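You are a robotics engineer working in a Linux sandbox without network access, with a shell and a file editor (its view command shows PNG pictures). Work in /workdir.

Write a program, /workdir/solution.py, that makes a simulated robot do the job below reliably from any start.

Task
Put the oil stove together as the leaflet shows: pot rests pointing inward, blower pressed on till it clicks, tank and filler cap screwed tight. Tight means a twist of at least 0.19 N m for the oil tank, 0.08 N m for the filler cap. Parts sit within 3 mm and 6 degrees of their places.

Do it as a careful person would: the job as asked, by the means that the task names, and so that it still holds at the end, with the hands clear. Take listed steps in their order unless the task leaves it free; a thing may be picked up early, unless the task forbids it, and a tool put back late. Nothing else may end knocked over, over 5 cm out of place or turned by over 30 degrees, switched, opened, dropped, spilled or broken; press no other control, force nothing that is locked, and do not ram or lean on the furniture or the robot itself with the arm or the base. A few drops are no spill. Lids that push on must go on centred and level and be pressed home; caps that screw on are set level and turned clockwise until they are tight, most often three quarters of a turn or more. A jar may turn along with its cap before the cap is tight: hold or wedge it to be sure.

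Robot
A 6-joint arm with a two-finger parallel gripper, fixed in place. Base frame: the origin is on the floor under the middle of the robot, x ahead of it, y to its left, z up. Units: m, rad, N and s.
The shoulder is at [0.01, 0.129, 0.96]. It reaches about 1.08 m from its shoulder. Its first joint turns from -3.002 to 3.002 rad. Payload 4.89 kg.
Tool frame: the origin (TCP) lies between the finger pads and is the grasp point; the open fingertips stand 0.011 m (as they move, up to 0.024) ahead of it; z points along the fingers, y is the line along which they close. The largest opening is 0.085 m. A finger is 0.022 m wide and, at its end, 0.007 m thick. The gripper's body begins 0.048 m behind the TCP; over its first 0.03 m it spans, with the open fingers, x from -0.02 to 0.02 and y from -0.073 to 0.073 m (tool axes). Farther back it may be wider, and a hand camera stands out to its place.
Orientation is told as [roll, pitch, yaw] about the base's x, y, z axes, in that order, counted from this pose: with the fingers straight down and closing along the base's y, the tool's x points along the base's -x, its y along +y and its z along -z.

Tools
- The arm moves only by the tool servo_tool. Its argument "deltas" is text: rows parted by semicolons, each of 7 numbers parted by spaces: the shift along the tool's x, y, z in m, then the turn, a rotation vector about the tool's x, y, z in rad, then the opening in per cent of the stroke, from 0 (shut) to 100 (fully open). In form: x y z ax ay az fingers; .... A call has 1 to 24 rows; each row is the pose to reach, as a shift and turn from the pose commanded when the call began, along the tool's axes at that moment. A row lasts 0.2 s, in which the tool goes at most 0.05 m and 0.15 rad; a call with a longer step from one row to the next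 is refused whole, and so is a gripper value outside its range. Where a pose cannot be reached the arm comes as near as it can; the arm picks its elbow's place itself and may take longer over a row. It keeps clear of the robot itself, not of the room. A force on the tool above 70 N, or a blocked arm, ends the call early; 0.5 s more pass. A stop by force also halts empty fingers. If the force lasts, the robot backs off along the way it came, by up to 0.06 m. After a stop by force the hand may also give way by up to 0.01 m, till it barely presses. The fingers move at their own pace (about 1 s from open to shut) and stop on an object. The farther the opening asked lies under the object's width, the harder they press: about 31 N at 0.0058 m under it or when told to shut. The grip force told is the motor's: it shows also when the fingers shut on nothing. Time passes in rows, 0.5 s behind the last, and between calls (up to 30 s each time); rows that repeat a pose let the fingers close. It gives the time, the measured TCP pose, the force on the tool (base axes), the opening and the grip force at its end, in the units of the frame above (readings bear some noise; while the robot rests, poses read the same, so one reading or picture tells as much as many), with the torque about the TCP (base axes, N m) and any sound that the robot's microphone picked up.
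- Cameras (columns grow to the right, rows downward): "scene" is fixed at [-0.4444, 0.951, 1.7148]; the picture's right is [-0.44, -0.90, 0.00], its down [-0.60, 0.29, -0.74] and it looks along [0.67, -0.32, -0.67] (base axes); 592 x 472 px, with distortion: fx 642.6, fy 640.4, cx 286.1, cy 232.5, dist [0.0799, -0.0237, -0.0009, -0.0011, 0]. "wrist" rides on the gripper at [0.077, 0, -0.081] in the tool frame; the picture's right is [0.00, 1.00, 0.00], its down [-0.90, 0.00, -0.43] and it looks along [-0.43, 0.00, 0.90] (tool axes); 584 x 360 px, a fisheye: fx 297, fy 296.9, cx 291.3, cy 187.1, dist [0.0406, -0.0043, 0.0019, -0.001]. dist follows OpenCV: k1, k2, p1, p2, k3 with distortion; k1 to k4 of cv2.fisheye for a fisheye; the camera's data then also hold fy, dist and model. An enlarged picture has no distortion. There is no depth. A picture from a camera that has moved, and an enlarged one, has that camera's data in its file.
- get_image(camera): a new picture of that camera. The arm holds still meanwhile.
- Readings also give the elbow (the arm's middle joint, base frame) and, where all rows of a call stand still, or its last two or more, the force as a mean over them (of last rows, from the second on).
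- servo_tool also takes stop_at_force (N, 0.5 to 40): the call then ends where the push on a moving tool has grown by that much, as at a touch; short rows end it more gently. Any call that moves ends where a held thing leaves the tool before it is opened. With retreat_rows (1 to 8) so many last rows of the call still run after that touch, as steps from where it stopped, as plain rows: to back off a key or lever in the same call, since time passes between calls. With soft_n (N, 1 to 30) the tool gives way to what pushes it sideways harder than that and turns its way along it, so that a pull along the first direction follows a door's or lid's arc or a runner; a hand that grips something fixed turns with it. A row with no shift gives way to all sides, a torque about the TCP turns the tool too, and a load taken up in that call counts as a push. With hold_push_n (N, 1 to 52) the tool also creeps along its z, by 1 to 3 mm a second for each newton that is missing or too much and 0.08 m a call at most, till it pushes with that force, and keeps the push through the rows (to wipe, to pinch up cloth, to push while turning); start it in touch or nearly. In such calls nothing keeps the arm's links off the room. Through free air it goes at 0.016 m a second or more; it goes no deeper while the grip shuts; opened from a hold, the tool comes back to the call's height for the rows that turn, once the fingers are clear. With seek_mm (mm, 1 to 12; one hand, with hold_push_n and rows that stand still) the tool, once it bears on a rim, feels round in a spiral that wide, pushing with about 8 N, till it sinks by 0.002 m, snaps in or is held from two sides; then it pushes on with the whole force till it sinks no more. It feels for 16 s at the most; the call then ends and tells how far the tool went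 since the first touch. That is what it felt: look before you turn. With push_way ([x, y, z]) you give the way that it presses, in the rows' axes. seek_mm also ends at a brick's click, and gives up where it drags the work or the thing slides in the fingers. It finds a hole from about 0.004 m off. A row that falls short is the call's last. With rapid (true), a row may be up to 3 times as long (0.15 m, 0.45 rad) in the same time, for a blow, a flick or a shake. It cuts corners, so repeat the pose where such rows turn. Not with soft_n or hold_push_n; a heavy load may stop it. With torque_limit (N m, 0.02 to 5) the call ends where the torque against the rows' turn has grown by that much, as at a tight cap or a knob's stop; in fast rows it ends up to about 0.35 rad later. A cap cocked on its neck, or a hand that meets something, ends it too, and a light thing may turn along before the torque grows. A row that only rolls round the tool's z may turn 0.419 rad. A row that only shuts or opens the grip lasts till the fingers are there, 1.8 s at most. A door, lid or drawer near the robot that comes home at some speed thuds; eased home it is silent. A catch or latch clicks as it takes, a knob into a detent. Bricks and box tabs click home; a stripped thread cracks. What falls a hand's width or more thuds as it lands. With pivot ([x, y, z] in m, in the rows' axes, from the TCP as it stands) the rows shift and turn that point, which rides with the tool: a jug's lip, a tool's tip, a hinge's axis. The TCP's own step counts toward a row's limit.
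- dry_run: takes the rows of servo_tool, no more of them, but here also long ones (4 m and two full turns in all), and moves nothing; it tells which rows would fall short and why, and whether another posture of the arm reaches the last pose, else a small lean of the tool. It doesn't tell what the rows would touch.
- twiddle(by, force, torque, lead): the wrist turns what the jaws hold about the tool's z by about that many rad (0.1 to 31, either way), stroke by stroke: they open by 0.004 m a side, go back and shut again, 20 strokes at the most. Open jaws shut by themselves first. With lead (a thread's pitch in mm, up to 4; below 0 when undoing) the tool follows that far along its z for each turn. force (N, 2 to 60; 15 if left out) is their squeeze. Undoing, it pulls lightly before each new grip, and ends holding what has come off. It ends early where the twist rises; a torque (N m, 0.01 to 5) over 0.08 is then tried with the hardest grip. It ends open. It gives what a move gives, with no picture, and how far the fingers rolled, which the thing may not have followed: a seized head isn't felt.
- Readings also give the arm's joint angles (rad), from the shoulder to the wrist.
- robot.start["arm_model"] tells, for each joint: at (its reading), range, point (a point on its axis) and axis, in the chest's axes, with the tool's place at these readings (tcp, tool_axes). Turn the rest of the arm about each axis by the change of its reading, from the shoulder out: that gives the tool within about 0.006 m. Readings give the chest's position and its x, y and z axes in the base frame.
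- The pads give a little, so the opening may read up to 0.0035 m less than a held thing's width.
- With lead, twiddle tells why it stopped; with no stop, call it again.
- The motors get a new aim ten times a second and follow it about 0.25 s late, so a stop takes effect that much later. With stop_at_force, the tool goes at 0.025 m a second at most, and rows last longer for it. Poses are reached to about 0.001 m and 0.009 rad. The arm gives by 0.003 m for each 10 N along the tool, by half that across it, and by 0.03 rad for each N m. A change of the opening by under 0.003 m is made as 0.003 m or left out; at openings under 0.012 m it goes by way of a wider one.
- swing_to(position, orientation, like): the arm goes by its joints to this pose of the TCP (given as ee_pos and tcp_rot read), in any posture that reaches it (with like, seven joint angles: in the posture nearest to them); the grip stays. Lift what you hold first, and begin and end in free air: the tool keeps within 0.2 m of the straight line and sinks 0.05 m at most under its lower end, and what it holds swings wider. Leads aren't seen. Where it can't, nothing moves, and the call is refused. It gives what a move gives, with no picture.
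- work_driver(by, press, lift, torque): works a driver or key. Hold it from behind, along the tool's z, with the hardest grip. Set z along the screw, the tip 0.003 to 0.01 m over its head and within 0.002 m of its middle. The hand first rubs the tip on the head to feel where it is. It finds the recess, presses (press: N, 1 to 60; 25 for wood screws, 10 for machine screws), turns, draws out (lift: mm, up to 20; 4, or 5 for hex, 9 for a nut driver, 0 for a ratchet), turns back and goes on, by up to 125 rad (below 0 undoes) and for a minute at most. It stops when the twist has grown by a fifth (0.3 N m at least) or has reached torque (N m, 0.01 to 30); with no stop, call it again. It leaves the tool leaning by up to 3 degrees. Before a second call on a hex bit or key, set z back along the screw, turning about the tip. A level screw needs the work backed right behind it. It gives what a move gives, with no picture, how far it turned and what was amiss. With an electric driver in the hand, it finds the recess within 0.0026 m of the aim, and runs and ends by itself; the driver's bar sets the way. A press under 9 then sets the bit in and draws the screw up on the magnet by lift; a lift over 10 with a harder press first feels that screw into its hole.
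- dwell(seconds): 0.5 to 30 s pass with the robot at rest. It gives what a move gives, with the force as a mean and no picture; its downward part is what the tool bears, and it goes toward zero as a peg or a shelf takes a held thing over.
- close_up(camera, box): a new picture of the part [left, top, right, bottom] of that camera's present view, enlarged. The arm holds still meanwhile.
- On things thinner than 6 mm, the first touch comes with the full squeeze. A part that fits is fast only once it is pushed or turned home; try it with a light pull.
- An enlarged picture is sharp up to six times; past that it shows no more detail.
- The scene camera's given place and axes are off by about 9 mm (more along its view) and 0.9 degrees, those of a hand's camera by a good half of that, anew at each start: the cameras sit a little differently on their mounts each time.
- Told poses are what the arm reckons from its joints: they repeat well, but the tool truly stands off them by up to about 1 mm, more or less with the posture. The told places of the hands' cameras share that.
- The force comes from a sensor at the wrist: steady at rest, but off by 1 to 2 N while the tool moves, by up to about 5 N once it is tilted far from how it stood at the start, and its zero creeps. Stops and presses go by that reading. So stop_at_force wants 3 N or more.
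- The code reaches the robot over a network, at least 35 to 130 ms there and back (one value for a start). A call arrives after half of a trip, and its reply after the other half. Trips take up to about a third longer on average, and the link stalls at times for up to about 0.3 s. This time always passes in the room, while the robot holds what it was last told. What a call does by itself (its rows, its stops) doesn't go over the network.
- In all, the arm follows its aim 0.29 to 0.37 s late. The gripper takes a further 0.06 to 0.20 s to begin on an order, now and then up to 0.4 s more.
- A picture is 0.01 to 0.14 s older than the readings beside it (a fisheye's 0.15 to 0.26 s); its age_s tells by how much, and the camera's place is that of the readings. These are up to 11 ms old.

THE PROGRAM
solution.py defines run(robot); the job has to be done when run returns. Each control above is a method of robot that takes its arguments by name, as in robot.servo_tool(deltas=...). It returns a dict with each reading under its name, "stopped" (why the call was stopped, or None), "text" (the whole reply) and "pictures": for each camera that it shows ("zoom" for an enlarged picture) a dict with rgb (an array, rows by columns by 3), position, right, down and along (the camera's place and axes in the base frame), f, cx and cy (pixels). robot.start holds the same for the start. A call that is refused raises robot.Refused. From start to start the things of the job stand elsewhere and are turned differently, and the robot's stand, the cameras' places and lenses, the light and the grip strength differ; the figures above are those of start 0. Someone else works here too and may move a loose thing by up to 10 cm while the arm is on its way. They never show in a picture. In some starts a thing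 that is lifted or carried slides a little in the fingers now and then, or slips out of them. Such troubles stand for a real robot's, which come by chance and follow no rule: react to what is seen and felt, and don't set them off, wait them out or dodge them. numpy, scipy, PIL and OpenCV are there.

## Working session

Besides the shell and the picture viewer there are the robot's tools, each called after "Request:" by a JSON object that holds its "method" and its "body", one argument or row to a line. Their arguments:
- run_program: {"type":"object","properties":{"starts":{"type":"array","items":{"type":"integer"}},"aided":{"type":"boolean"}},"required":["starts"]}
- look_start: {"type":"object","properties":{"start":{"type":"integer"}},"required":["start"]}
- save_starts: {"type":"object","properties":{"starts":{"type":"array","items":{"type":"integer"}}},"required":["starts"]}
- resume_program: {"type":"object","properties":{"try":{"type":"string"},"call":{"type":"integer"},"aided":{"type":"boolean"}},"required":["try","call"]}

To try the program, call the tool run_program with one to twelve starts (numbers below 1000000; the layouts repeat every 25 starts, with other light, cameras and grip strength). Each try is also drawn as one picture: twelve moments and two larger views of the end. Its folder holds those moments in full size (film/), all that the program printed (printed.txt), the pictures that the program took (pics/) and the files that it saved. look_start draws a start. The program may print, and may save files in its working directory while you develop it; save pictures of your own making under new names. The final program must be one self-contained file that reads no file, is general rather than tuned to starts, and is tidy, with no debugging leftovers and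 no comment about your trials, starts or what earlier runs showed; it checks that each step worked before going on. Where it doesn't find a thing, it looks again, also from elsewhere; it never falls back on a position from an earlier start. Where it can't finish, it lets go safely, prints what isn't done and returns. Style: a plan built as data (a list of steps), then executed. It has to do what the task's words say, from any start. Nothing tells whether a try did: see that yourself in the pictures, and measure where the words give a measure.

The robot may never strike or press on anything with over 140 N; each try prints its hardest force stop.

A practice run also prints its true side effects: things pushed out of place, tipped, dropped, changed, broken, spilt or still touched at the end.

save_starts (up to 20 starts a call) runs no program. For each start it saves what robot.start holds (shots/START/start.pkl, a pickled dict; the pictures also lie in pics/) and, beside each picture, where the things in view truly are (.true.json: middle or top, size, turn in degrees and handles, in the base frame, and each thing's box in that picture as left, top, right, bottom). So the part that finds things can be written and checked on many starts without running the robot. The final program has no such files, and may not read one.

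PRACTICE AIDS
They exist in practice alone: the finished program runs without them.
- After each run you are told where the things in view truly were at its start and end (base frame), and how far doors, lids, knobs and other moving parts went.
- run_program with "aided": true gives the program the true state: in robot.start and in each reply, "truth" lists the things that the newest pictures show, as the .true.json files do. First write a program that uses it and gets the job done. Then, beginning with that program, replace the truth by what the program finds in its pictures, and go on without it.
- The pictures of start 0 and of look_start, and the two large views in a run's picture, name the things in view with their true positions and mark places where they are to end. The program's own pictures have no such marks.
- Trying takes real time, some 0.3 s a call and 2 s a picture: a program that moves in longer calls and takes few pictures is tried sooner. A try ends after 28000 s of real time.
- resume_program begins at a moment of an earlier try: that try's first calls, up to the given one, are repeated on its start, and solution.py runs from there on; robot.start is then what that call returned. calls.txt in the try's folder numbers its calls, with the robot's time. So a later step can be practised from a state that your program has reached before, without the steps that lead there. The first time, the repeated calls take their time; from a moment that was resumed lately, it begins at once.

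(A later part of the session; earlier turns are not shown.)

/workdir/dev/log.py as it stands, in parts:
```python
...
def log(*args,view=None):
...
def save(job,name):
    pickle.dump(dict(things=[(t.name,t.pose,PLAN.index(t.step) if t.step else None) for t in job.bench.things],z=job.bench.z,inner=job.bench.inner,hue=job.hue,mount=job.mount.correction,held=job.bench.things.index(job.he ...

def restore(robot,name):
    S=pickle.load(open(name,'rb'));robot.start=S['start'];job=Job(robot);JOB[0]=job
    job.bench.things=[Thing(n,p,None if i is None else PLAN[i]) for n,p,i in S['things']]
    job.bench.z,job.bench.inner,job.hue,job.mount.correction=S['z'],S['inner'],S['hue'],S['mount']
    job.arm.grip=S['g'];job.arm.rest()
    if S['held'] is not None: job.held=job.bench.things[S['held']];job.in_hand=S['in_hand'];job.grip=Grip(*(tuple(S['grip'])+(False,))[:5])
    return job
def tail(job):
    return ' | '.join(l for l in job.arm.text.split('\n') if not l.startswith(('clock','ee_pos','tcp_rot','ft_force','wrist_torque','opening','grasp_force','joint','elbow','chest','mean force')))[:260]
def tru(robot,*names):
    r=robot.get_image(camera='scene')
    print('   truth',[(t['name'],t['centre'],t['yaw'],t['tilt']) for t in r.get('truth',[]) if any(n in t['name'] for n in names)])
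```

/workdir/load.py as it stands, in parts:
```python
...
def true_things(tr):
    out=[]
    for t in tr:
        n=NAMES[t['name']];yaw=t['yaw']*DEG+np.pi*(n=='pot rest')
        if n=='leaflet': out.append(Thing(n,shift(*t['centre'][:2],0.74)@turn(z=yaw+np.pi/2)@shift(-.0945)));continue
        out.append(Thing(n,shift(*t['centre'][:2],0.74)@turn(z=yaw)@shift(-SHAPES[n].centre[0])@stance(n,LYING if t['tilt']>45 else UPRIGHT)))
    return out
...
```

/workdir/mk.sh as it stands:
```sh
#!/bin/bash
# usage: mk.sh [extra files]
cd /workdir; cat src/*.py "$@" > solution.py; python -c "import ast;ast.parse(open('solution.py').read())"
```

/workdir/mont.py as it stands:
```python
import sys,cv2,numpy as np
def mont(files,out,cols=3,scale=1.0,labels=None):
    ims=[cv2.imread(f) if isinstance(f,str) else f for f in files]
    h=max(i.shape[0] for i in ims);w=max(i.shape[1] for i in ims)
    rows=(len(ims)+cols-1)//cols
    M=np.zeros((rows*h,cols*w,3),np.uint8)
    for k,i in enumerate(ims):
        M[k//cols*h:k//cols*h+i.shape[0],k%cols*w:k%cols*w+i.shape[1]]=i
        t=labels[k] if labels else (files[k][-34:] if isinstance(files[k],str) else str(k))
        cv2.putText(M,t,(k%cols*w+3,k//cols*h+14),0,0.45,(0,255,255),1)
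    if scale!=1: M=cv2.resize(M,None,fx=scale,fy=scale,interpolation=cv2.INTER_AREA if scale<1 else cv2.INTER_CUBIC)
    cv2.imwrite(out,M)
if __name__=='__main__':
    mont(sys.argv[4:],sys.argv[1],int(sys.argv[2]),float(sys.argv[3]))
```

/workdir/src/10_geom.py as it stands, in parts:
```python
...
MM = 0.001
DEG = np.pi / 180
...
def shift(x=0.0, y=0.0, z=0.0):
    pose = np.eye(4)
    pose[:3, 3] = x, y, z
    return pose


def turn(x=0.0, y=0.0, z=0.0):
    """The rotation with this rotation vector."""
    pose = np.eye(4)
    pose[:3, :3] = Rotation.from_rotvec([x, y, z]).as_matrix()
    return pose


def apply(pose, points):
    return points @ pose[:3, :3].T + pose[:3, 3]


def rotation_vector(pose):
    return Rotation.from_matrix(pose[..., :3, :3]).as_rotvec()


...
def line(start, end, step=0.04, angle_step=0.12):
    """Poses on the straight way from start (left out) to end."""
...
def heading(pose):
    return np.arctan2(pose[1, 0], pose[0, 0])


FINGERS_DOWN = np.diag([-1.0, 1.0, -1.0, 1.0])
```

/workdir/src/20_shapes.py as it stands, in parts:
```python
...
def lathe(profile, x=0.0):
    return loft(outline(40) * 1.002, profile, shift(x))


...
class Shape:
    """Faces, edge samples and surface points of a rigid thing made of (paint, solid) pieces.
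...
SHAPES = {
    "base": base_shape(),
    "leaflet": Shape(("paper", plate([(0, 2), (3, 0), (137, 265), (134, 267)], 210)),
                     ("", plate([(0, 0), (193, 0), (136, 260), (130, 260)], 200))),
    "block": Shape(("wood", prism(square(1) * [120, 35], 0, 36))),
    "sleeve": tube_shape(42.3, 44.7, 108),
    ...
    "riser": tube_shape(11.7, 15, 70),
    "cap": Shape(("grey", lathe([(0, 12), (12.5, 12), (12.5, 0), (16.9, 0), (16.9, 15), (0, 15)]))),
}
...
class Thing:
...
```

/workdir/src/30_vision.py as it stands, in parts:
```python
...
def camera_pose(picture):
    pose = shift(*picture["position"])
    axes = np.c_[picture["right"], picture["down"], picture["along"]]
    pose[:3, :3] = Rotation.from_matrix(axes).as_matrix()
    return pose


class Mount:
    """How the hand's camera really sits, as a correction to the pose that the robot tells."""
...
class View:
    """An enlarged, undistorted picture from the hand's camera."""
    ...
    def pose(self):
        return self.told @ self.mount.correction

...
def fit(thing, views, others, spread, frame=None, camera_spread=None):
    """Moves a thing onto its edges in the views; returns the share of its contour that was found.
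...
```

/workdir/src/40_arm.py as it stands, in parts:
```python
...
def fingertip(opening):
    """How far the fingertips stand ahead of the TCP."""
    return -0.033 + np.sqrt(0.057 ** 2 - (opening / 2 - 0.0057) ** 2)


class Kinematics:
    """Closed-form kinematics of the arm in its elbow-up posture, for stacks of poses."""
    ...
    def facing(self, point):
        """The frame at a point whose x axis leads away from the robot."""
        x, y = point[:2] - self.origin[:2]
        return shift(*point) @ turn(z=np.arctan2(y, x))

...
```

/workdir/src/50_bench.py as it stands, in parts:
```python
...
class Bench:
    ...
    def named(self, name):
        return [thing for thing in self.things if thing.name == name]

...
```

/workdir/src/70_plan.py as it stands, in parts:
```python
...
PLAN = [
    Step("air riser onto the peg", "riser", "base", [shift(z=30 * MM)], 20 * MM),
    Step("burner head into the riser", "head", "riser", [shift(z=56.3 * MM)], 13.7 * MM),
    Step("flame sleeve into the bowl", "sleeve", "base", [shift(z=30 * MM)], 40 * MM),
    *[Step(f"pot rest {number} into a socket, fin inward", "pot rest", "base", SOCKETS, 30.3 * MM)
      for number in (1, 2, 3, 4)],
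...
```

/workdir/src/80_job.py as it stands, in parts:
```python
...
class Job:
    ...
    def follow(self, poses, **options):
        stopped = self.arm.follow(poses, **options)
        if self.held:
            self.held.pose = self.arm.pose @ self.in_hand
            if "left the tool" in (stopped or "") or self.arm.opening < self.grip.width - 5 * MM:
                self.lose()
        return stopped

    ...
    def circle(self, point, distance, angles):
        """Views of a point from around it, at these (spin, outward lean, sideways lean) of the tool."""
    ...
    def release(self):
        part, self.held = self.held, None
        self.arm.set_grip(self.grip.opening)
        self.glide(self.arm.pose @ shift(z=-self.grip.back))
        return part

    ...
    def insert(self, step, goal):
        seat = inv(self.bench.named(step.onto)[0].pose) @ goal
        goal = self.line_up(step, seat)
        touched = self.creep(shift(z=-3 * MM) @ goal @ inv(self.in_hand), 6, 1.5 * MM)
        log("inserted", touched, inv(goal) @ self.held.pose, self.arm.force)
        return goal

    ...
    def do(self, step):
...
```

Request:
{"method": "resume_program", "body": {
  "try": "018_start1",
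  "call": 155,
  "aided": true
}}

```text
start 1: the program ran to its end; ended at 333 s after 33 calls; force stops 0; side effects: stove tank is still touched; picture: runs/019_start1/film.png
truly, at the start (base frame, m): stove base middle [0.609, 0.552, 0.791], turned -48.0 degrees; air riser middle [0.415, 0.491, 0.775], turned -145.0 degrees; brass burner head middle [0.509, 0.788, 0.753], turned -41.0 degrees; flame sleeve middle [0.43, 0.975, 0.794], turned 11.0 degrees; pot rest middle [0.943, 0.545, 0.795], turned 122.0 degrees; pot rest middle [0.871, 0.435, 0.795], turned 133.0 degrees; pot rest middle [0.864, 0.328, 0.795], turned -29.0 degrees; pot rest middle [0.637, 0.275, 0.795], turned 15.0 degrees; battery blower middle [0.348, 0.779, 0.767], turned 87.0 degrees; oil tank middle [0.254, 0.672, 0.768], turned -97.0 degrees; filler cap middle [0.587, 0.325, 0.747], turned 113.0 degrees; pot rest block middle [0.773, 0.271, 0.758], turned 49.0 degrees
truly, at the end (base frame, m): stove base middle [0.609, 0.552, 0.791], turned -48.0 degrees; air riser middle [0.415, 0.491, 0.775], turned -145.0 degrees; brass burner head middle [0.509, 0.788, 0.753], turned -41.0 degrees; flame sleeve middle [0.43, 0.975, 0.794], turned 11.0 degrees; pot rest middle [0.943, 0.545, 0.795], turned 122.0 degrees; pot rest middle [0.871, 0.435, 0.795], turned 133.0 degrees; pot rest middle [0.864, 0.328, 0.795], turned -29.0 degrees; pot rest middle [0.637, 0.275, 0.795], turned 15.0 degrees; battery blower middle [0.348, 0.779, 0.767], turned 87.0 degrees; oil tank middle [0.72, 0.43, 0.882], turned -3.0 degrees; filler cap middle [0.587, 0.325, 0.747], turned 113.0 degrees; pot rest block middle [0.773, 0.271, 0.758], turned 49.0 degrees; leaflet middle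 [0.727, 0.841, 0.873], turned -34.0 degrees
[0.01 -1.92 0.54] [-0.05 -0.04 0]
9:0.03 17:0.04 26:0.02 34:-0.01 43:-0.01 52:-0.02 60:0.00 69:-0.02 77:0.00 86:0.01 95:0.03 103:0.00 112:0.01 120:0.00 129:-0.02 138:-0.01 146:0.00 155:0.00 163:0.06 172:0.13 180:0.25 189:0.34 198:0.70 [0.44 -3.2 0.63] 
   truth [('oil tank', [0.72, 0.43, 0.882], -3.0, 0)]
[-0.14 0.01 0.68]
```

```bash
cd /workdir && cat > dev/e4.py <<'EOF'

def run(robot):
    job=restore(robot,'/workdir/runs/019_start1/s.pkl');arm=job.arm
    out=[]
    for k in range(16):
        st=job.follow([arm.pose@turn(z=.02)]*3)
        out.append('%.2f%s'%(arm.torque[2],tail(job)[:60]))
    log(' '.join(out),arm.force,tail(job)[:160])
    tru(robot,'tank','base')
EOF
./mk.sh dev/log.py dev/e4.py
```

```text
(no output)
```

Request:
{"method": "resume_program", "body": {
  "try": "019_start1",
  "call": 188,
  "aided": true
}}

```text
start 1: the program ran to its end; ended at 355 s after 18 calls; force stops 0; side effects: stove tank is still touched; picture: runs/020_start1/film.png
truly, at the start (base frame, m): stove base middle [0.609, 0.552, 0.791], turned -48.0 degrees; air riser middle [0.415, 0.491, 0.775], turned -145.0 degrees; brass burner head middle [0.509, 0.788, 0.753], turned -41.0 degrees; flame sleeve middle [0.43, 0.975, 0.794], turned 11.0 degrees; pot rest middle [0.943, 0.545, 0.795], turned 122.0 degrees; pot rest middle [0.871, 0.435, 0.795], turned 133.0 degrees; pot rest middle [0.864, 0.328, 0.795], turned -29.0 degrees; pot rest middle [0.637, 0.275, 0.795], turned 15.0 degrees; battery blower middle [0.348, 0.779, 0.767], turned 87.0 degrees; oil tank middle [0.254, 0.672, 0.768], turned -97.0 degrees; filler cap middle [0.587, 0.325, 0.747], turned 113.0 degrees; pot rest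 block middle [0.773, 0.271, 0.758], turned 49.0 degrees
truly, at the end (base frame, m): stove base middle [0.609, 0.552, 0.791], turned -48.0 degrees; air riser middle [0.415, 0.491, 0.775], turned -145.0 degrees; brass burner head middle [0.509, 0.788, 0.753], turned -41.0 degrees; flame sleeve middle [0.43, 0.975, 0.794], turned 11.0 degrees; pot rest middle [0.943, 0.545, 0.795], turned 122.0 degrees; pot rest middle [0.871, 0.435, 0.795], turned 133.0 degrees; pot rest middle [0.864, 0.328, 0.795], turned -29.0 degrees; pot rest middle [0.637, 0.275, 0.795], turned 15.0 degrees; battery blower middle [0.348, 0.779, 0.767], turned 87.0 degrees; oil tank middle [0.72, 0.43, 0.882], turned -3.0 degrees; filler cap middle [0.587, 0.325, 0.747], turned 113.0 degrees; pot rest block middle [0.773, 0.271, 0.758], turned 49.0 degrees; leaflet middle [0.727, 0.841, 0.873], turned -34.0 degrees
0.67 0.62 0.60 0.57 0.53 0.34 0.35 0.30 0.46 0.57 0.66 0.83 0.84 0.81 0.83 0.71 [-0.39 0.12 0.33] 
   truth [('stove base', [0.609, 0.552, 0.791], -48.0, 0), ('oil tank', [0.72, 0.43, 0.882], -3.0, 0)]
```

```bash
cd /workdir && cat > dev/e4.py <<'EOF'

def run(robot):
    job=restore(robot,'/workdir/runs/019_start1/s.pkl');arm=job.arm
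    base=job.bench.named('base')[0]
    t=job.release();t.step=PLAN[8];t.pose=base.pose@PLAN[8].seats[0]
    job.do(PLAN[9]);print(tail(job))
    tru(robot,'cap')
    save(job,'s.pkl')
    piv=shift(*t.pose[:3,3])
    a=0;out=[]
    for k in range(34):
        goal=lambda t:piv@turn(z=-t)@inv(piv)@arm.pose
        st=job.follow([goal(.15)]*3,hold_push_n=3)
        a+=.15
        out.append('%d:%.2f/%.1f'%(round(a/DEG),arm.torque[2],(inv(t.pose)@job.held.pose)[2,3]*1000))
        if st or arm.torque[2]>.3: break
    log(' '.join(out),arm.force,tail(job)[:160])
    tru(robot,'cap')
    save(job,'s2.pkl')
EOF
./mk.sh dev/log.py dev/e4.py
```

```text
(no output)
```

Request:
{"method": "resume_program", "body": {
  "try": "019_start1",
  "call": 188,
  "aided": true
}}

```text
start 1: the program ran to its end; ended at 413 s after 54 calls; force stops 0; side effects: stove lid is still touched; picture: runs/021_start1/film.png
truly, at the start (base frame, m): stove base middle [0.609, 0.552, 0.791], turned -48.0 degrees; air riser middle [0.415, 0.491, 0.775], turned -145.0 degrees; brass burner head middle [0.509, 0.788, 0.753], turned -41.0 degrees; flame sleeve middle [0.43, 0.975, 0.794], turned 11.0 degrees; pot rest middle [0.943, 0.545, 0.795], turned 122.0 degrees; pot rest middle [0.871, 0.435, 0.795], turned 133.0 degrees; pot rest middle [0.864, 0.328, 0.795], turned -29.0 degrees; pot rest middle [0.637, 0.275, 0.795], turned 15.0 degrees; battery blower middle [0.348, 0.779, 0.767], turned 87.0 degrees; oil tank middle [0.254, 0.672, 0.768], turned -97.0 degrees; filler cap middle [0.587, 0.325, 0.747], turned 113.0 degrees; pot rest block middle [0.773, 0.271, 0.758], turned 49.0 degrees
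truly, at the end (base frame, m): stove base middle [0.608, 0.551, 0.791], turned -48.0 degrees; air riser middle [0.415, 0.491, 0.775], turned -145.0 degrees; brass burner head middle [0.509, 0.788, 0.753], turned -41.0 degrees; flame sleeve middle [0.43, 0.975, 0.794], turned 11.0 degrees; pot rest middle [0.943, 0.545, 0.795], turned 122.0 degrees; pot rest middle [0.871, 0.435, 0.795], turned 133.0 degrees; pot rest middle [0.864, 0.328, 0.795], turned -29.0 degrees; pot rest middle [0.637, 0.275, 0.795], turned 15.0 degrees; battery blower middle [0.348, 0.779, 0.767], turned 87.0 degrees; oil tank middle [0.718, 0.428, 0.882], turned -4.0 degrees; filler cap middle [0.718, 0.428, 0.928], turned 0.0 degrees; pot rest block middle [0.773, 0.271, 0.758], turned 49.0 degrees; leaflet middle [0.727, 0.841, 0.873], turned -34.0 degrees
move True <587.0 325.5 738.6 mm 0.0 0.0 -4.0 deg> <0.0 0.0 28.4 mm 0.0 180.0 0.0 deg> <719.5 430.5 915.9 mm 0.1 -0.0 177.4 deg>
loose cap 0.7679 #1
gripped 0.0336 0.0338
lifted 0.0336 [-0.16 0.09 -0.36]
held cap [0.845 0.897 0.9] <0.1 0.2 -0.1 mm -0.0 2.8 -0.0 deg> #2
held cap [0.847 0.839 0.841] <-0.1 -0.8 0.0 mm -0.0 0.1 0.0 deg> #3
carrier 0.8832 <-0.3 -0.1 -0.2 mm 0.0 0.0 -0.0 deg> #4
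held cap [0.847 0.858 0.851] <-0.1 0.1 0.1 mm -0.1 0.0 0.0 deg> #5
carrier 0.892 <0.1 -0.3 -0.2 mm 0.0 -0.0 0.1 deg> #6
inserted True <-0.2 0.2 6.3 mm -0.1 -0.0 -0.1 deg> [-0.2 0.4 0.8]
stopped in row 9: the force on the tool changed by as much as was asked; the commanded pose now lies on the row's line, as far along as the tool got
   truth [('filler cap', [0.719, 0.429, 0.93], -65.0, 0)]
9:-0.01/88.2 17:-0.02/88.2 26:0.01/88.1 34:-0.01/88.0 43:0.00/87.9 52:0.00/87.8 60:0.00/87.8 69:0.00/87.8 77:-0.02/87.7 86:0.00/87.6 95:0.00/87.5 103:0.00/87.4 112:0.02/87.4 120:0.03/87.4 129:-0.02/87.3 138:0.01/87.2 146:0.01/87.1 155:0.01/86.9 163:0.02/87.0 172:0.03/86.9 180:0.00/86.8 189:0.03/86.8 198:-0.01/86.6 206:0.02/86.6 215:0.03/86.4 223:0.02/86.4 232:0.00/86.3 241:0.04/86.2 249:-0.01/86.0 258:0.03/85.9 266:0.02/85.8 275:0.03/85.8 284:0.02/85.7 292:0.01/85.6 [6.86 -4.81 2.43] 
   truth [('filler cap', [0.718, 0.428, 0.928], 0.0, 0)]
```

```bash
cd /workdir && cat > dev/bench.py <<'EOF'
import sys;sys.path.insert(0,'/workdir')
from load import *
import json
ims=[]
for s in (0,5,12,18,2,9):
    S=pickle.load(open(f'shots/{s}/start.pkl','rb'));p=S['pictures']['scene'];k=Kinematics(S)
    tr=[]
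    for f in glob.glob(f'shots/{s}/**/*scene*.true.json',recursive=True):
        t=json.load(open(f));tr+=t if isinstance(t,list) else t['things']
    T=true_things(tr);L=[t for t in T if t.name=='leaflet'][0]
    F=shift(*k.origin[:2],.74)@turn(z=heading(L.pose))
    print(s,'leaflet',(inv(F)@L.pose)[:2,3],'heading',heading(L.pose)/DEG,'origin',k.origin)
    xs,ys=np.meshgrid(np.linspace(1.5,0,300),np.linspace(1.3,-1.3,520),indexing='ij')
    P=apply(F,np.dstack([xs,ys,0*xs]).reshape(-1,3));C=camera_pose(p);l=apply(inv(C),P)
    uv=(p['f']*l[:,:2]/np.maximum(l[:,2:],.01)+[p['cx'],p['cy']]).reshape(300,520,2).astype(np.float32)
    im=cv2.remap(p['rgb'][...,::-1].copy(),uv,None,cv2.INTER_LINEAR)
    for r in (.5,1.07): cv2.circle(im,(260,300),int(r*200),(0,255,255),1)
    for y in range(-10,11,5): cv2.line(im,(260-y*20,290),(260-y*20,300),(0,0,255),1)
    ims.append(im)
mont(ims,'v/m.png',3,1.0)
EOF
python dev/bench.py; python mont.py v/m2.png 3 0.8 runs/021_start1/o00[124].jpg
```

```text
Traceback (most recent call last):
  File "/workdir/dev/bench.py", line 10, in <module>
    T=true_things(tr);L=[t for t in T if t.name=='leaflet'][0]
                        ~~~~~~~~~~~~~~~~~~~~~~~~~~~~~~~~~~~^^^
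IndexError: list index out of range
```

View /workdir/v/m.png

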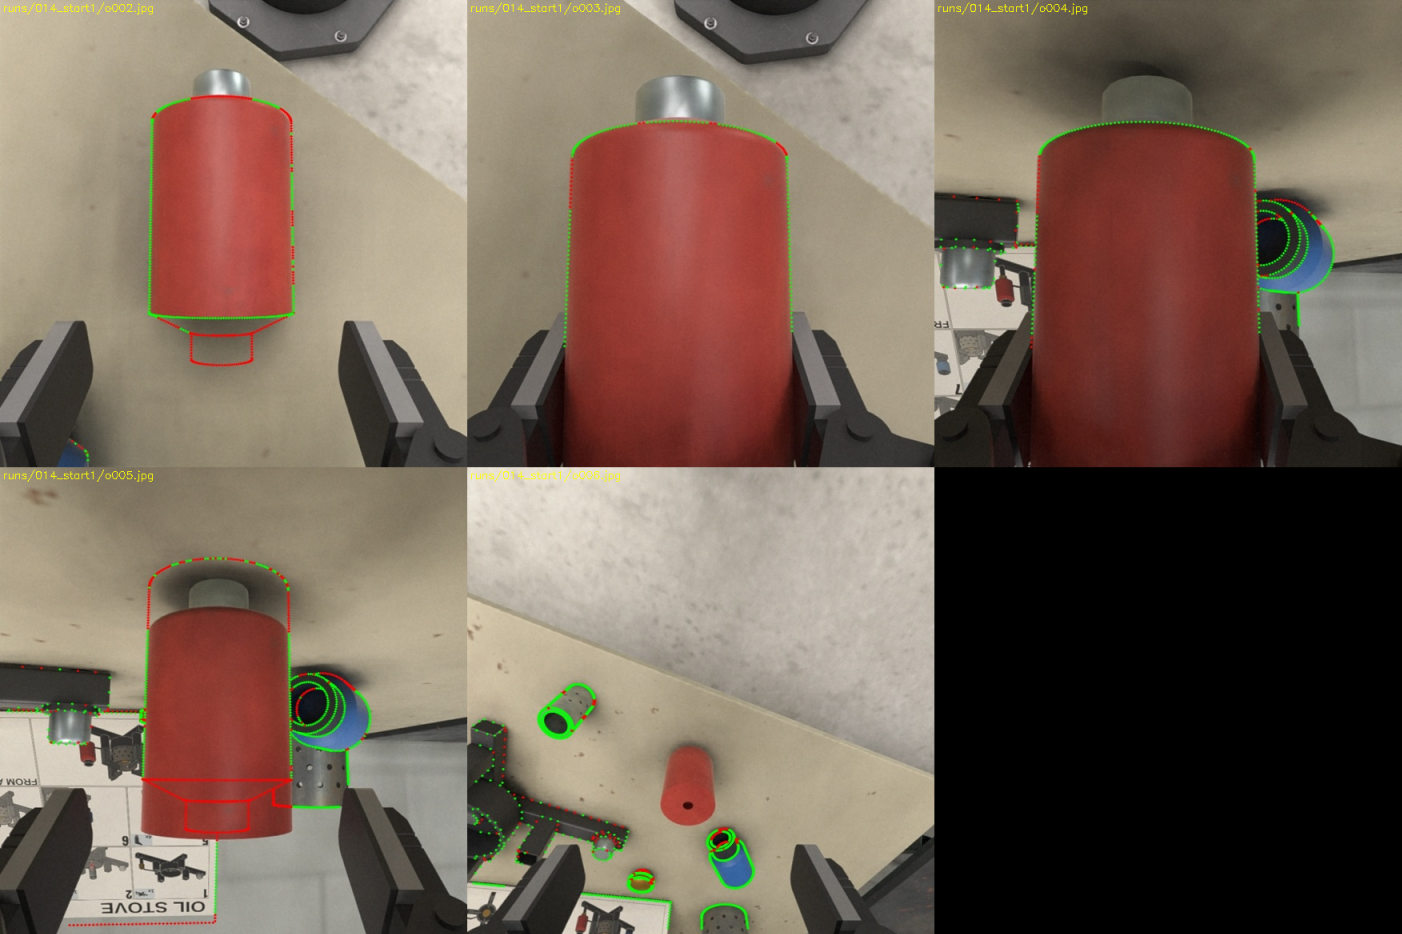

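View /workdir/v/m2.png

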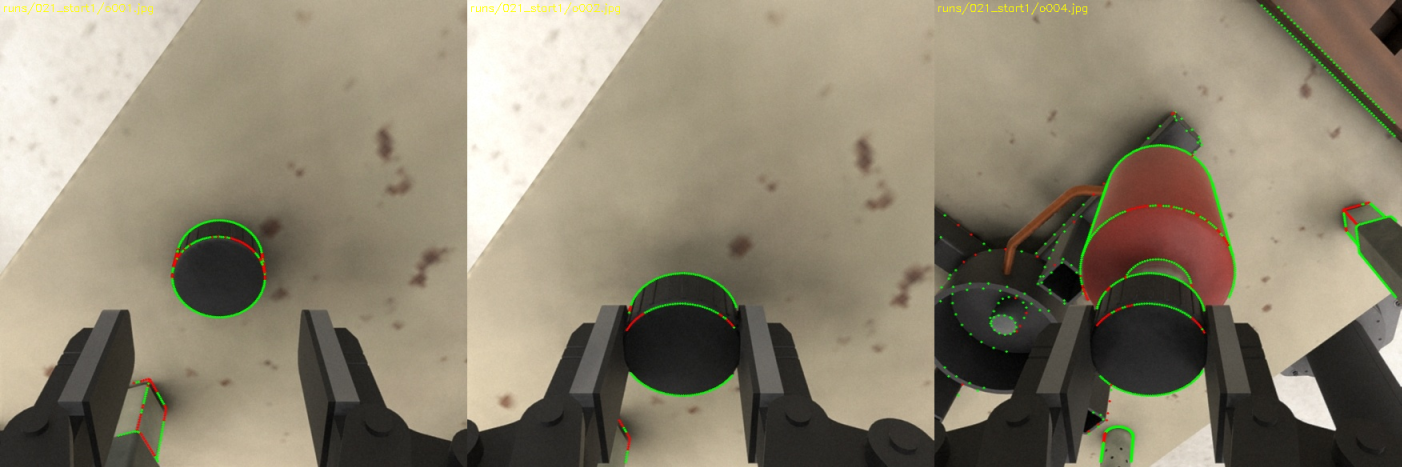

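```bash
cd /workdir && sed -i "s#shots/{s}/\*\*/\*scene\*.true.json#shots/{s}/**/*.true.json#; s#L=\[t for t in T if t.name=='leaflet'\]\[0\]#L=([t for t in T if t.name=='leaflet']+[None])[0]\n    if L is None: continue#; s#(0,5,12,18,2,9)#(0,1,5,12,18,2,9,7,10,14)#; s#mont(ims,#mont(ims[:6],#" dev/bench.py && python dev/bench.py; ls runs/021_start1/pics | head; python - <<'EOF'
import cv2,glob
f=sorted(glob.glob('/workdir/runs/021_start1/pics/*zoom*.png'))
im=cv2.imread(f[1]);print(im.shape,f[1])
c=im[320:510,170:370].astype(float);c=255*(c/120).clip(0,1)
cv2.imwrite('/workdir/v/m2.png',cv2.resize(c.astype('uint8'),None,fx=3.5,fy=3.5,interpolation=cv2.INTER_CUBIC))
EOF
```

```text
231_zoom.json
231_zoom.png
238_zoom.json
238_zoom.png
241_zoom.json
241_zoom.png
243_zoom.json
243_zoom.png
247_scene.json
247_scene.png
(584, 584, 3) /workdir/runs/021_start1/pics/238_zoom.pngTraceback (most recent call last):
  File "/workdir/dev/bench.py", line 21, in <module>
    mont(ims[:6],'v/m.png',3,1.0)
    ~~~~^^^^^^^^^^^^^^^^^^^^^^^^^
  File "/workdir/mont.py", line 4, in mont
    h=max(i.shape[0] for i in ims);w=max(i.shape[1] for i in ims)
ValueError: max() iterable argument is empty
```

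View /workdir/v/m.png

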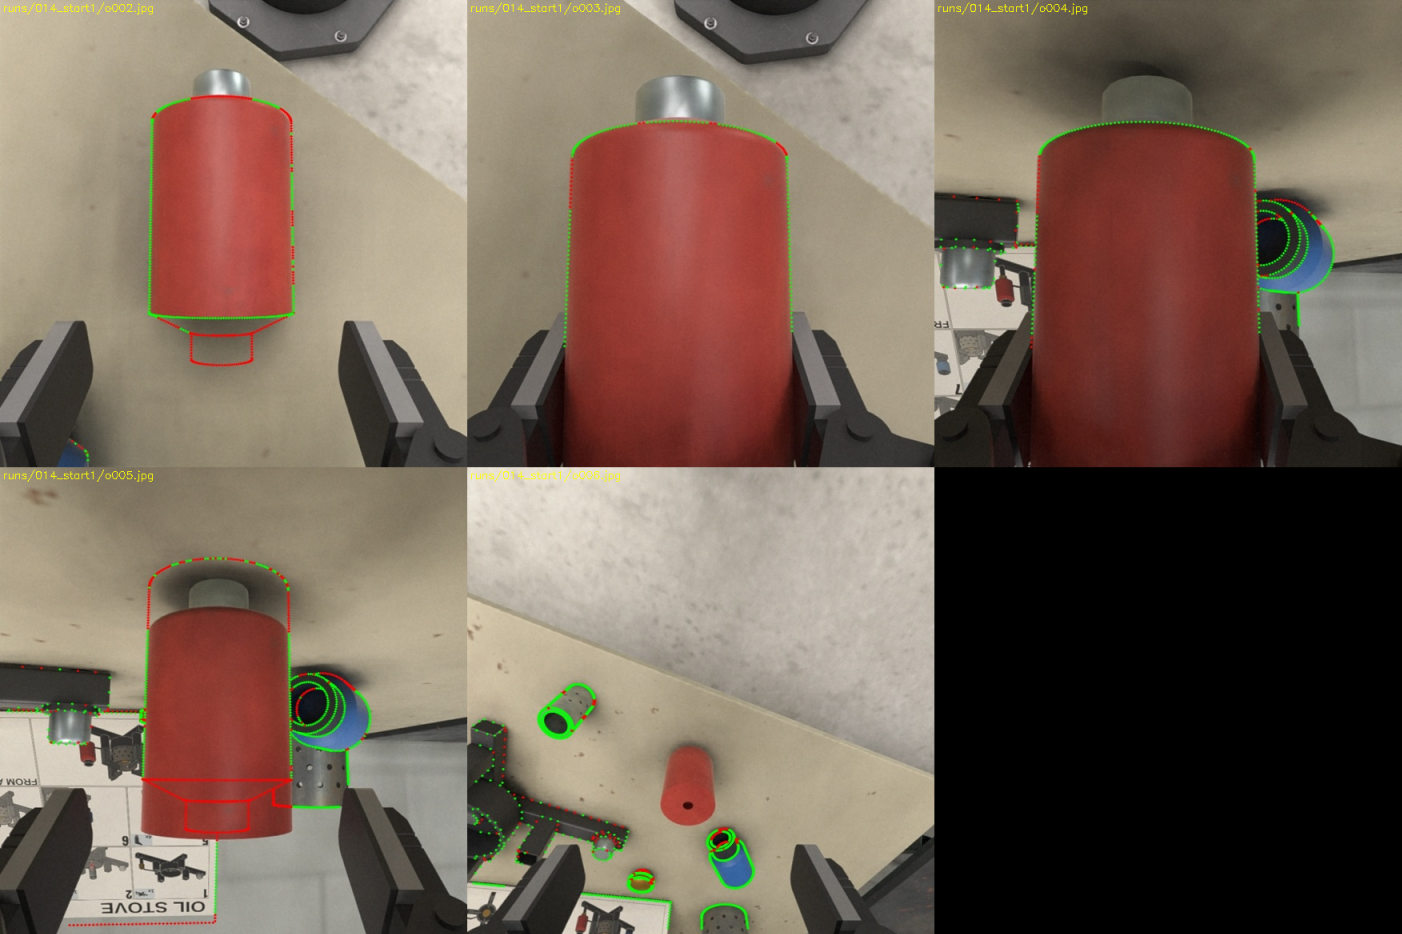

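View /workdir/v/m2.png

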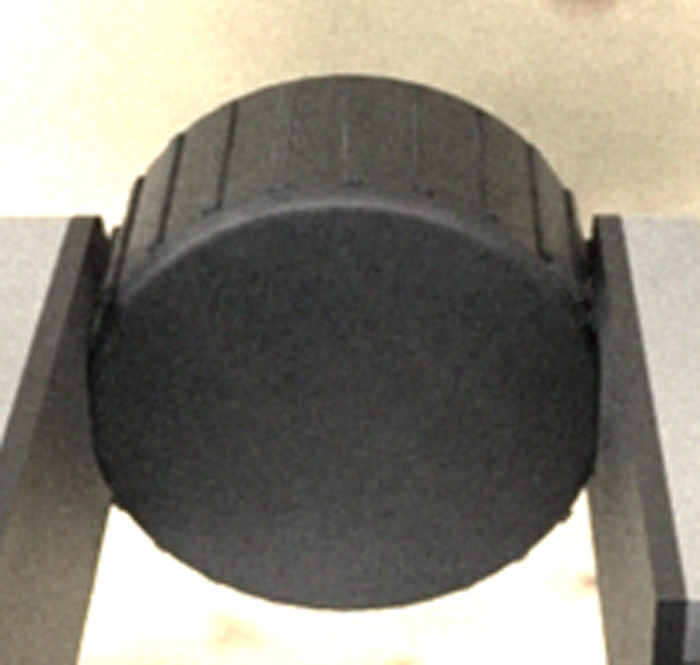

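```bash
cd /workdir && cat > dev/capfit.py <<'EOF'
import sys;sys.path.insert(0,'/workdir')
from load import *
import json
S=pickle.load(open('runs/021_start1/s.pkl','rb'));m=Mount();m.correction=S['mount']
st=S['start'];w=st['pictures']['wrist']
T0=shift(*st['ee_pos']);T0[:3,:3]=Rotation.from_euler('xyz',st['tcp_rot']).as_matrix();T0=T0@FINGERS_DOWN
rel=inv(T0)@camera_pose(w)
for n in (238,241):
    j=json.load(open(f'runs/021_start1/pics/{n}_zoom.json'));j['rgb']=cv2.imread(f'runs/021_start1/pics/{n}_zoom.png')[...,::-1]
    tool=shift(*(camera_pose(j)[:3,3]))@camera_pose(j)@inv(camera_pose(j))
    C=camera_pose(j);R=C[:3,:3]@rel[:3,:3].T;tool=np.eye(4);tool[:3,:3]=R;tool[:3,3]=C[:3,3]-R@rel[:3,3]
    v=View(j,m,tool,.034)
    for prof in ([(16.9,15)],[(16.9,14.3),(16,15)],[(16.9,14.1),(15.8,15)],[(16.9,14),(15.9,15)],[(16.9,14),(16.2,15)]):
        SHAPES['cap']=Shape(("grey", lathe([(0, 12), (12.5, 12), (12.5, 0), (16.9, 0), *prof, (0, 15)])))
        t=Thing('cap',tool@inv(S['grip'][0]));b=t.pose;pads=tool@shift(z=fingertip(.034)-.012)
        s=fit(t,[v],[],[2.5*MM,.4*MM,2.5*MM,.005,.05,.005],pads);d=inv(b)@t.pose
        print(n,prof,round(s,2),d[:3,3]*1000,rotation_vector(d)/DEG)
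EOF
python dev/capfit.py; python - <<'EOF'
import re
s=open('/workdir/dev/bench.py').read()
s=s.replace("if L is None: continue","L=Thing('leaflet',k.facing([t for t in T if t.name=='base'][0].centre))")
open('/workdir/dev/bench.py','w').write(s)
EOF
python dev/bench.py
```

```text
238 [(16.9, 15)] 0.9 [-0.5965  0.1527 -0.0557] [-0.017   2.8634  0.007 ]
238 [(16.9, 14.3), (16, 15)] 0.88 [-1.4941  0.2142  1.5838] [ 0.0028  3.5332 -0.003 ]
238 [(16.9, 14.1), (15.8, 15)] 0.88 [-1.7243  0.2347  2.0348] [-0.0034  3.711  -0.0076]
238 [(16.9, 14), (15.9, 15)] 0.98 [-0.6614  0.1757  0.9582] [-0.0047 -0.6565  0.0045]
238 [(16.9, 14), (16.2, 15)] 0.9 [-0.7684  0.1988  0.8845] [-0.0758  0.3957  0.0073]
241 [(16.9, 15)] 0.84 [ 0.0363  0.0806 -0.7118] [0.0447 0.6818 0.0044]
241 [(16.9, 14.3), (16, 15)] 0.84 [-0.9777  0.1096  1.0046] [ 0.1217  1.4423 -0.0045]
241 [(16.9, 14.1), (15.8, 15)] 0.84 [-1.2854  0.1096  1.5193] [ 0.12    1.6747 -0.0014]
241 [(16.9, 14), (15.9, 15)] 0.95 [-0.6557  0.1394  0.9471] [-0.0025 -0.6354  0.0022]
241 [(16.9, 14), (16.2, 15)] 0.85 [-0.8129  0.1597  0.9145] [0.0395 0.5831 0.0076]
0 leaflet [ 0.7051 -0.    ] heading 48.72616159364476 origin [0.0599 0.0001 0.9599]
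1 leaflet [ 0.7784 -0.    ] heading 45.1561472683443 origin [0.0601 0.0001 0.96  ]
5 leaflet [ 0.564 -0.   ] heading -10.223971619594044 origin [0.06   0.0001 0.96  ]
12 leaflet [0.7363 0.    ] heading -26.29011150391859 origin [0.0599 0.0001 0.96  ]
18 leaflet [ 0.7713 -0.    ] heading 39.17024552694605 origin [ 0.06   -0.0002  0.9599]
2 leaflet [ 0.7165 -0.    ] heading 50.77192377593914 origin [0.0599 0.     0.96  ]
9 leaflet [ 0.666 -0.   ] heading 36.580831629187685 origin [0.0602 0.0001 0.96  ]
7 leaflet [0.7572 0.    ] heading -64.07793412169805 origin [0.06   0.     0.9599]
10 leaflet [0.6696 0.    ] heading -14.274913969352346 origin [0.0601 0.0001 0.9601]
14 leaflet [0.6856 0.    ] heading 57.93969081987746 origin [0.0601 0.     0.96  ]
```

View /workdir/v/m.png

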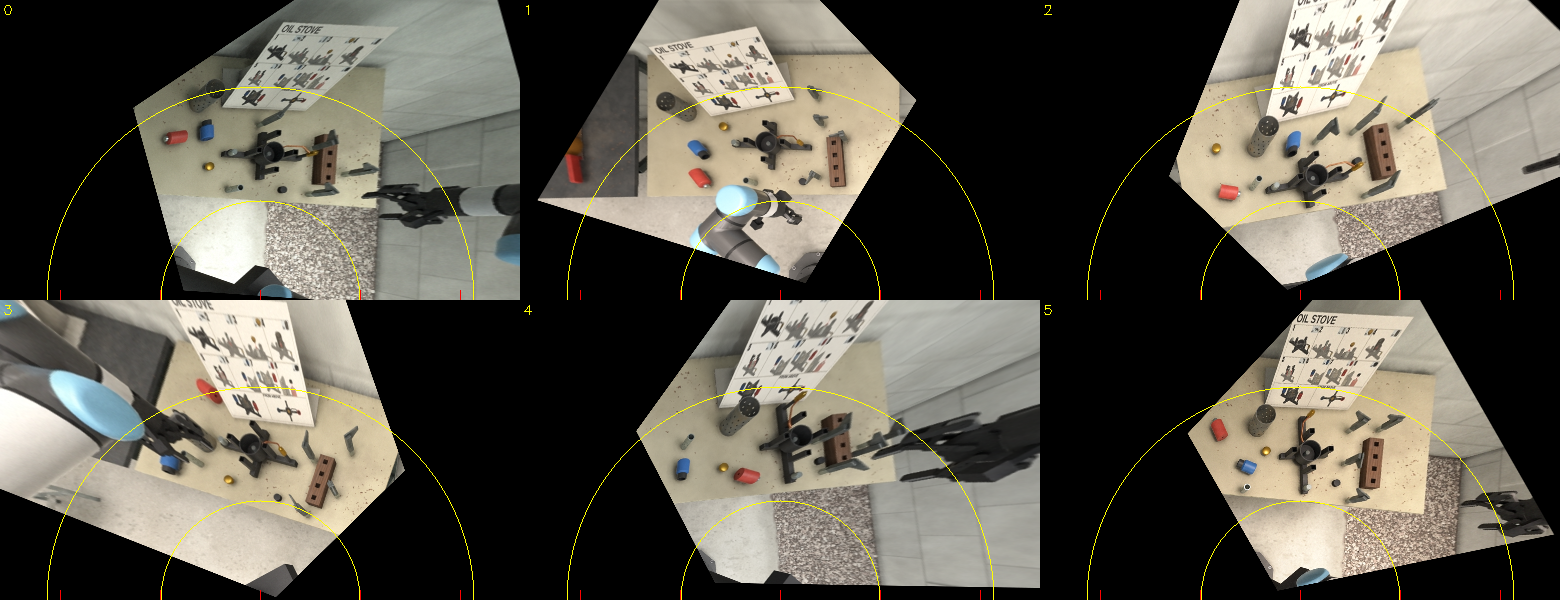

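```bash
cd /workdir && sed -i 's/(16.9, 0), (16.9, 15), (0, 15)/(16.9, 0), (16.9, 14), (15.9, 15), (0, 15)/' src/20_shapes.py; grep -n "cap\": Shape" src/20_shapes.py; ls runs/013_start5 runs/013_start5/film; grep -n -i -B3 -A3 setback runs/013_start5/printed.txt | cut -c1-220; cat t.py
```

```text
159:    "cap": Shape(("grey", lathe([(0, 12), (12.5, 12), (12.5, 0), (16.9, 0), (16.9, 14), (15.9, 15), (0, 15)]))),
runs/013_start5:
calls.txt
film
film.png
o001.jpg
o002.jpg
o003.jpg
o004.jpg
o005.jpg
o006.jpg
o007.jpg
o008.jpg
pics
printed.txt
solution.py

runs/013_start5/film:
00_0s.png
01_18s.png
02_54s.png
03_105s.png
04_137s.png
05_166s.png
06_210s.png
07_249s.png
08_311s.png
09_365s.png
10_429s.png
11_506s.png
21-gripped 0.0555 0.056
22-lifted 0.0555 [0.62 0.16 -3.16]
23-held tank [0.786 0.795 0.792] <-0.5 -0.2 -0.6 mm -0.2 0.2 -0.0 deg> #6
24:Setback: the tank slipped out of the fingers
25-check blower 0.5719 4 <0.4 -0.1 1.6 mm -0.0 0.0 -0.9 deg>
26-found tank
27-missing ['tank'] #7
from load import *
import sys
import load
DBG=[];load.DBG=DBG
ims=[]
for f in sorted(glob.glob('runs/*/survey*.pkl'))[int(sys.argv[1])::2]:
    D=pickle.load(open(f,'rb'));m=Mount();V=[View(p,m,p['tool'],0.085) for p in D['pics']];TT=true_things([t for t in D.get('truth',D['start']['truth']) if t['name']!='leaflet'])
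    W=[View(p,m,p['tool'],0.085) for p in D.get('cal',[])]
    hue=bench_hue(V)
    t0=time.time();C=Carving(V,hue,0.74)
    b=search('base',1,C,V,[],.2,4*MM)[0]
    for i in range(2): fit(b,V+W,[],[.006,.006,.004 if W else .0005,1e-4,1e-4,.04],camera_spread=[.004]*3+[.008]*3);b.pose[2,3]=b.pose[2,3] if W else 0.742
    V=V+W
    C=Carving(V,hue,b.pose[2,3]-2*MM);C.explain(b);K=[b]
    print(f[5:17],hue.round(2),'base',np.array(gap(b.pose,TT[0].pose)))
    for n in list(SHAPES)[1:]:
        DBG.clear();cnt=4 if n=='pot rest' else 1
        r=search(n,cnt,C,V,K);K+=r
        def err(t):
            c=[x for x in TT if x.name==n]
            if not c: return '?'
            x=min(c,key=lambda x:norm(x.centre-t.centre));a=np.arccos(np.clip(x.pose[:3,2]@t.pose[:3,2],-1,1)) if is_round(n) else gap(x.pose,t.pose)[1]
            return '%.0f/%.0f'%(norm((x.centre-t.centre)[:2])*1000,a/DEG)
        rest=[d for d in DBG if d[3] not in r and not any(norm(d[3].centre-x.centre)<.004 and d[3].pose[:3,2]@x.pose[:3,2]>.9 for x in r)][:1]
        print('  ',n,' '.join('[%.2f %.2f %s]'%(d[1],d[2],err(d[3])) for d in DBG if d[3] in r),'|',' '.join('%.2f %.2f %s'%(d[1],d[2],err(d[3])) for d in rest),end=';')
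    print('\n   %.0f s'%(time.time()-t0))
```

View /workdir/runs/013_start5/film.png

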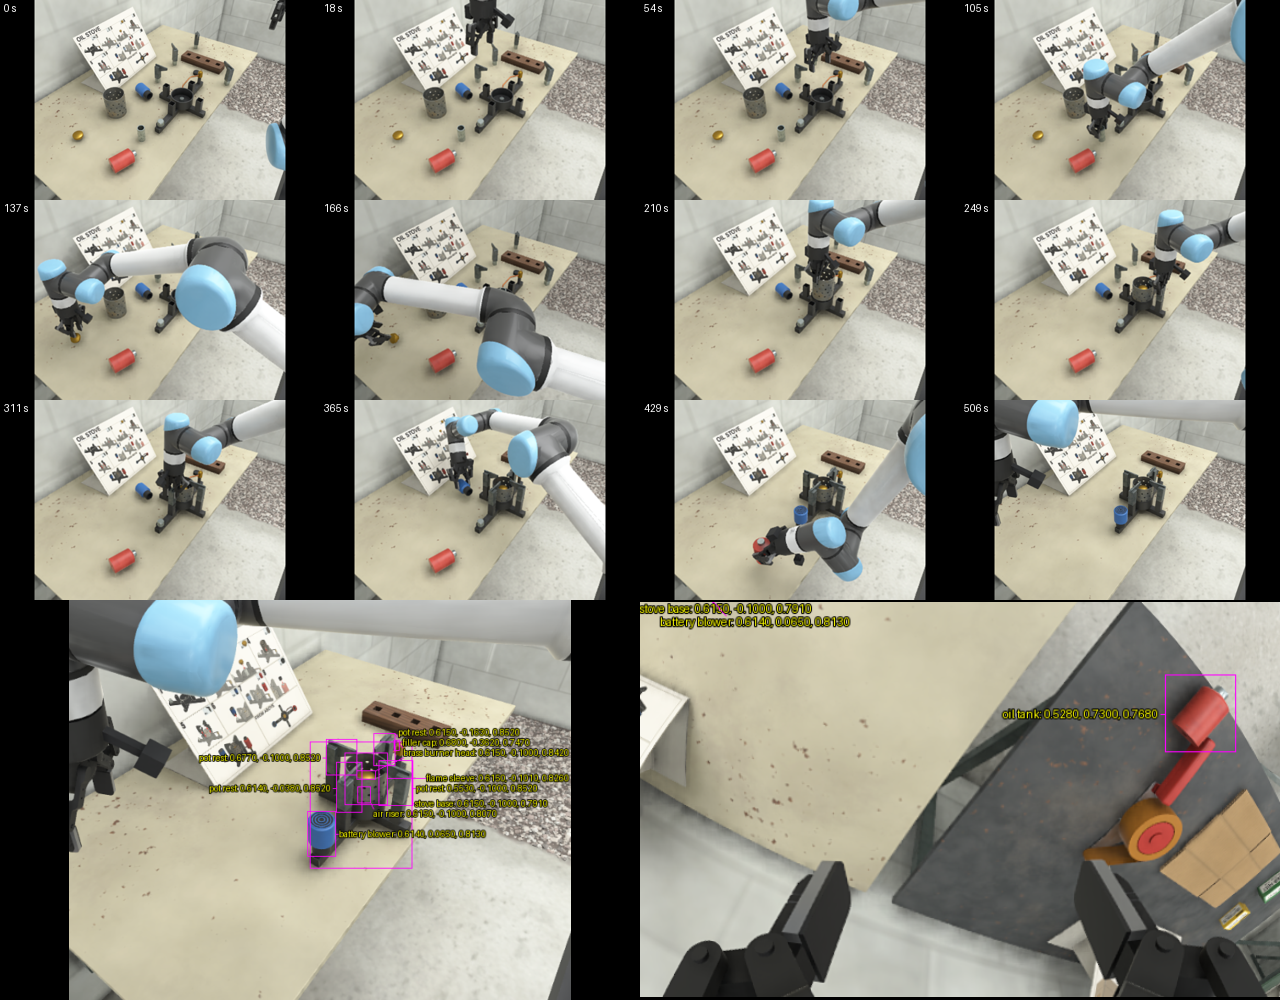

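View /workdir/runs/012_start0/film.png

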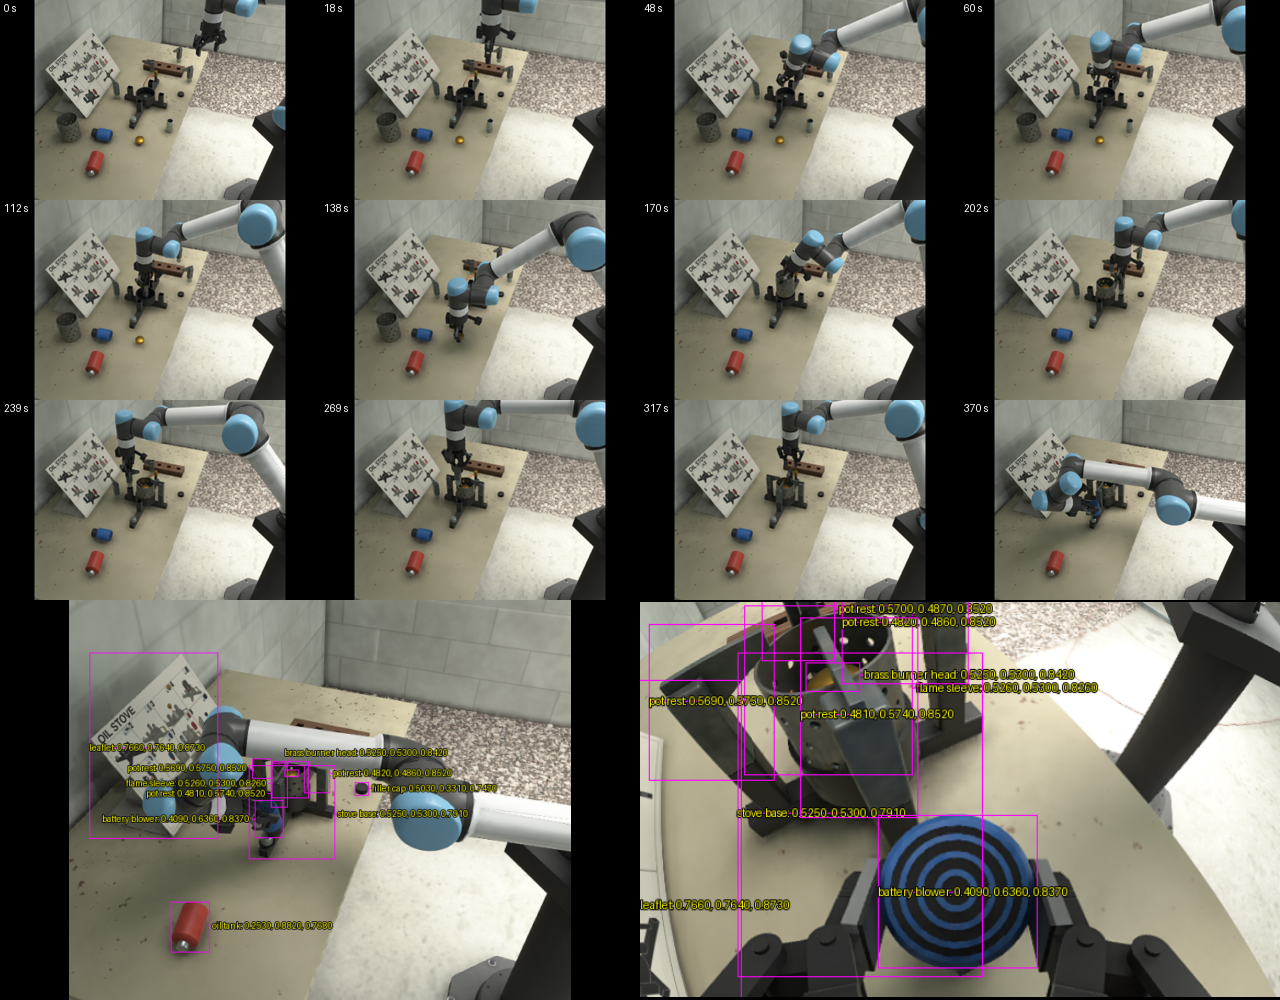

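```bash
cd /workdir && grep -n -i -B4 -A8 setback runs/012_start0/printed.txt | cut -c1-200 | head -40
```

```text
100-seated 0.8446 <0.4 -1.0 0.7 mm 0.0 -0.1 0.5 deg> #54
101-== blower pressed onto the spigot
102-move True <421.9 838.5 766.1 mm 39.5 -83.6 39.5 deg> <1.2 0.0 59.4 mm -0.0 -140.0 -0.0 deg> <407.8 646.1 770.1 mm -0.0 0.0 105.4 deg>
103-loose blower 0.2695 #55
104:Setback: the blower is not where it was
105-check base 0.6755 1 <0.2 0.1 -0.1 mm -0.0 -0.0 0.1 deg>
106-check tank 0.9005 4 <0.5 0.1 -0.1 mm -0.1 0.0 0.0 deg>
107-found blower <474.2 901.6 765.7 mm 97.2 45.8 -97.2 deg>
108-missing [] #56
109-move True <474.2 901.6 765.7 mm 28.7 -89.7 50.9 deg> <8.3 0.0 81.9 mm -0.0 -140.0 -0.0 deg> <407.8 646.1 770.1 mm -0.0 0.0 105.4 deg>
110-loose blower 0.6021 #57
111-gripped 0.0535 0.054
112-lifted 0.0535 [-2.2 -1.05 0.04]
```

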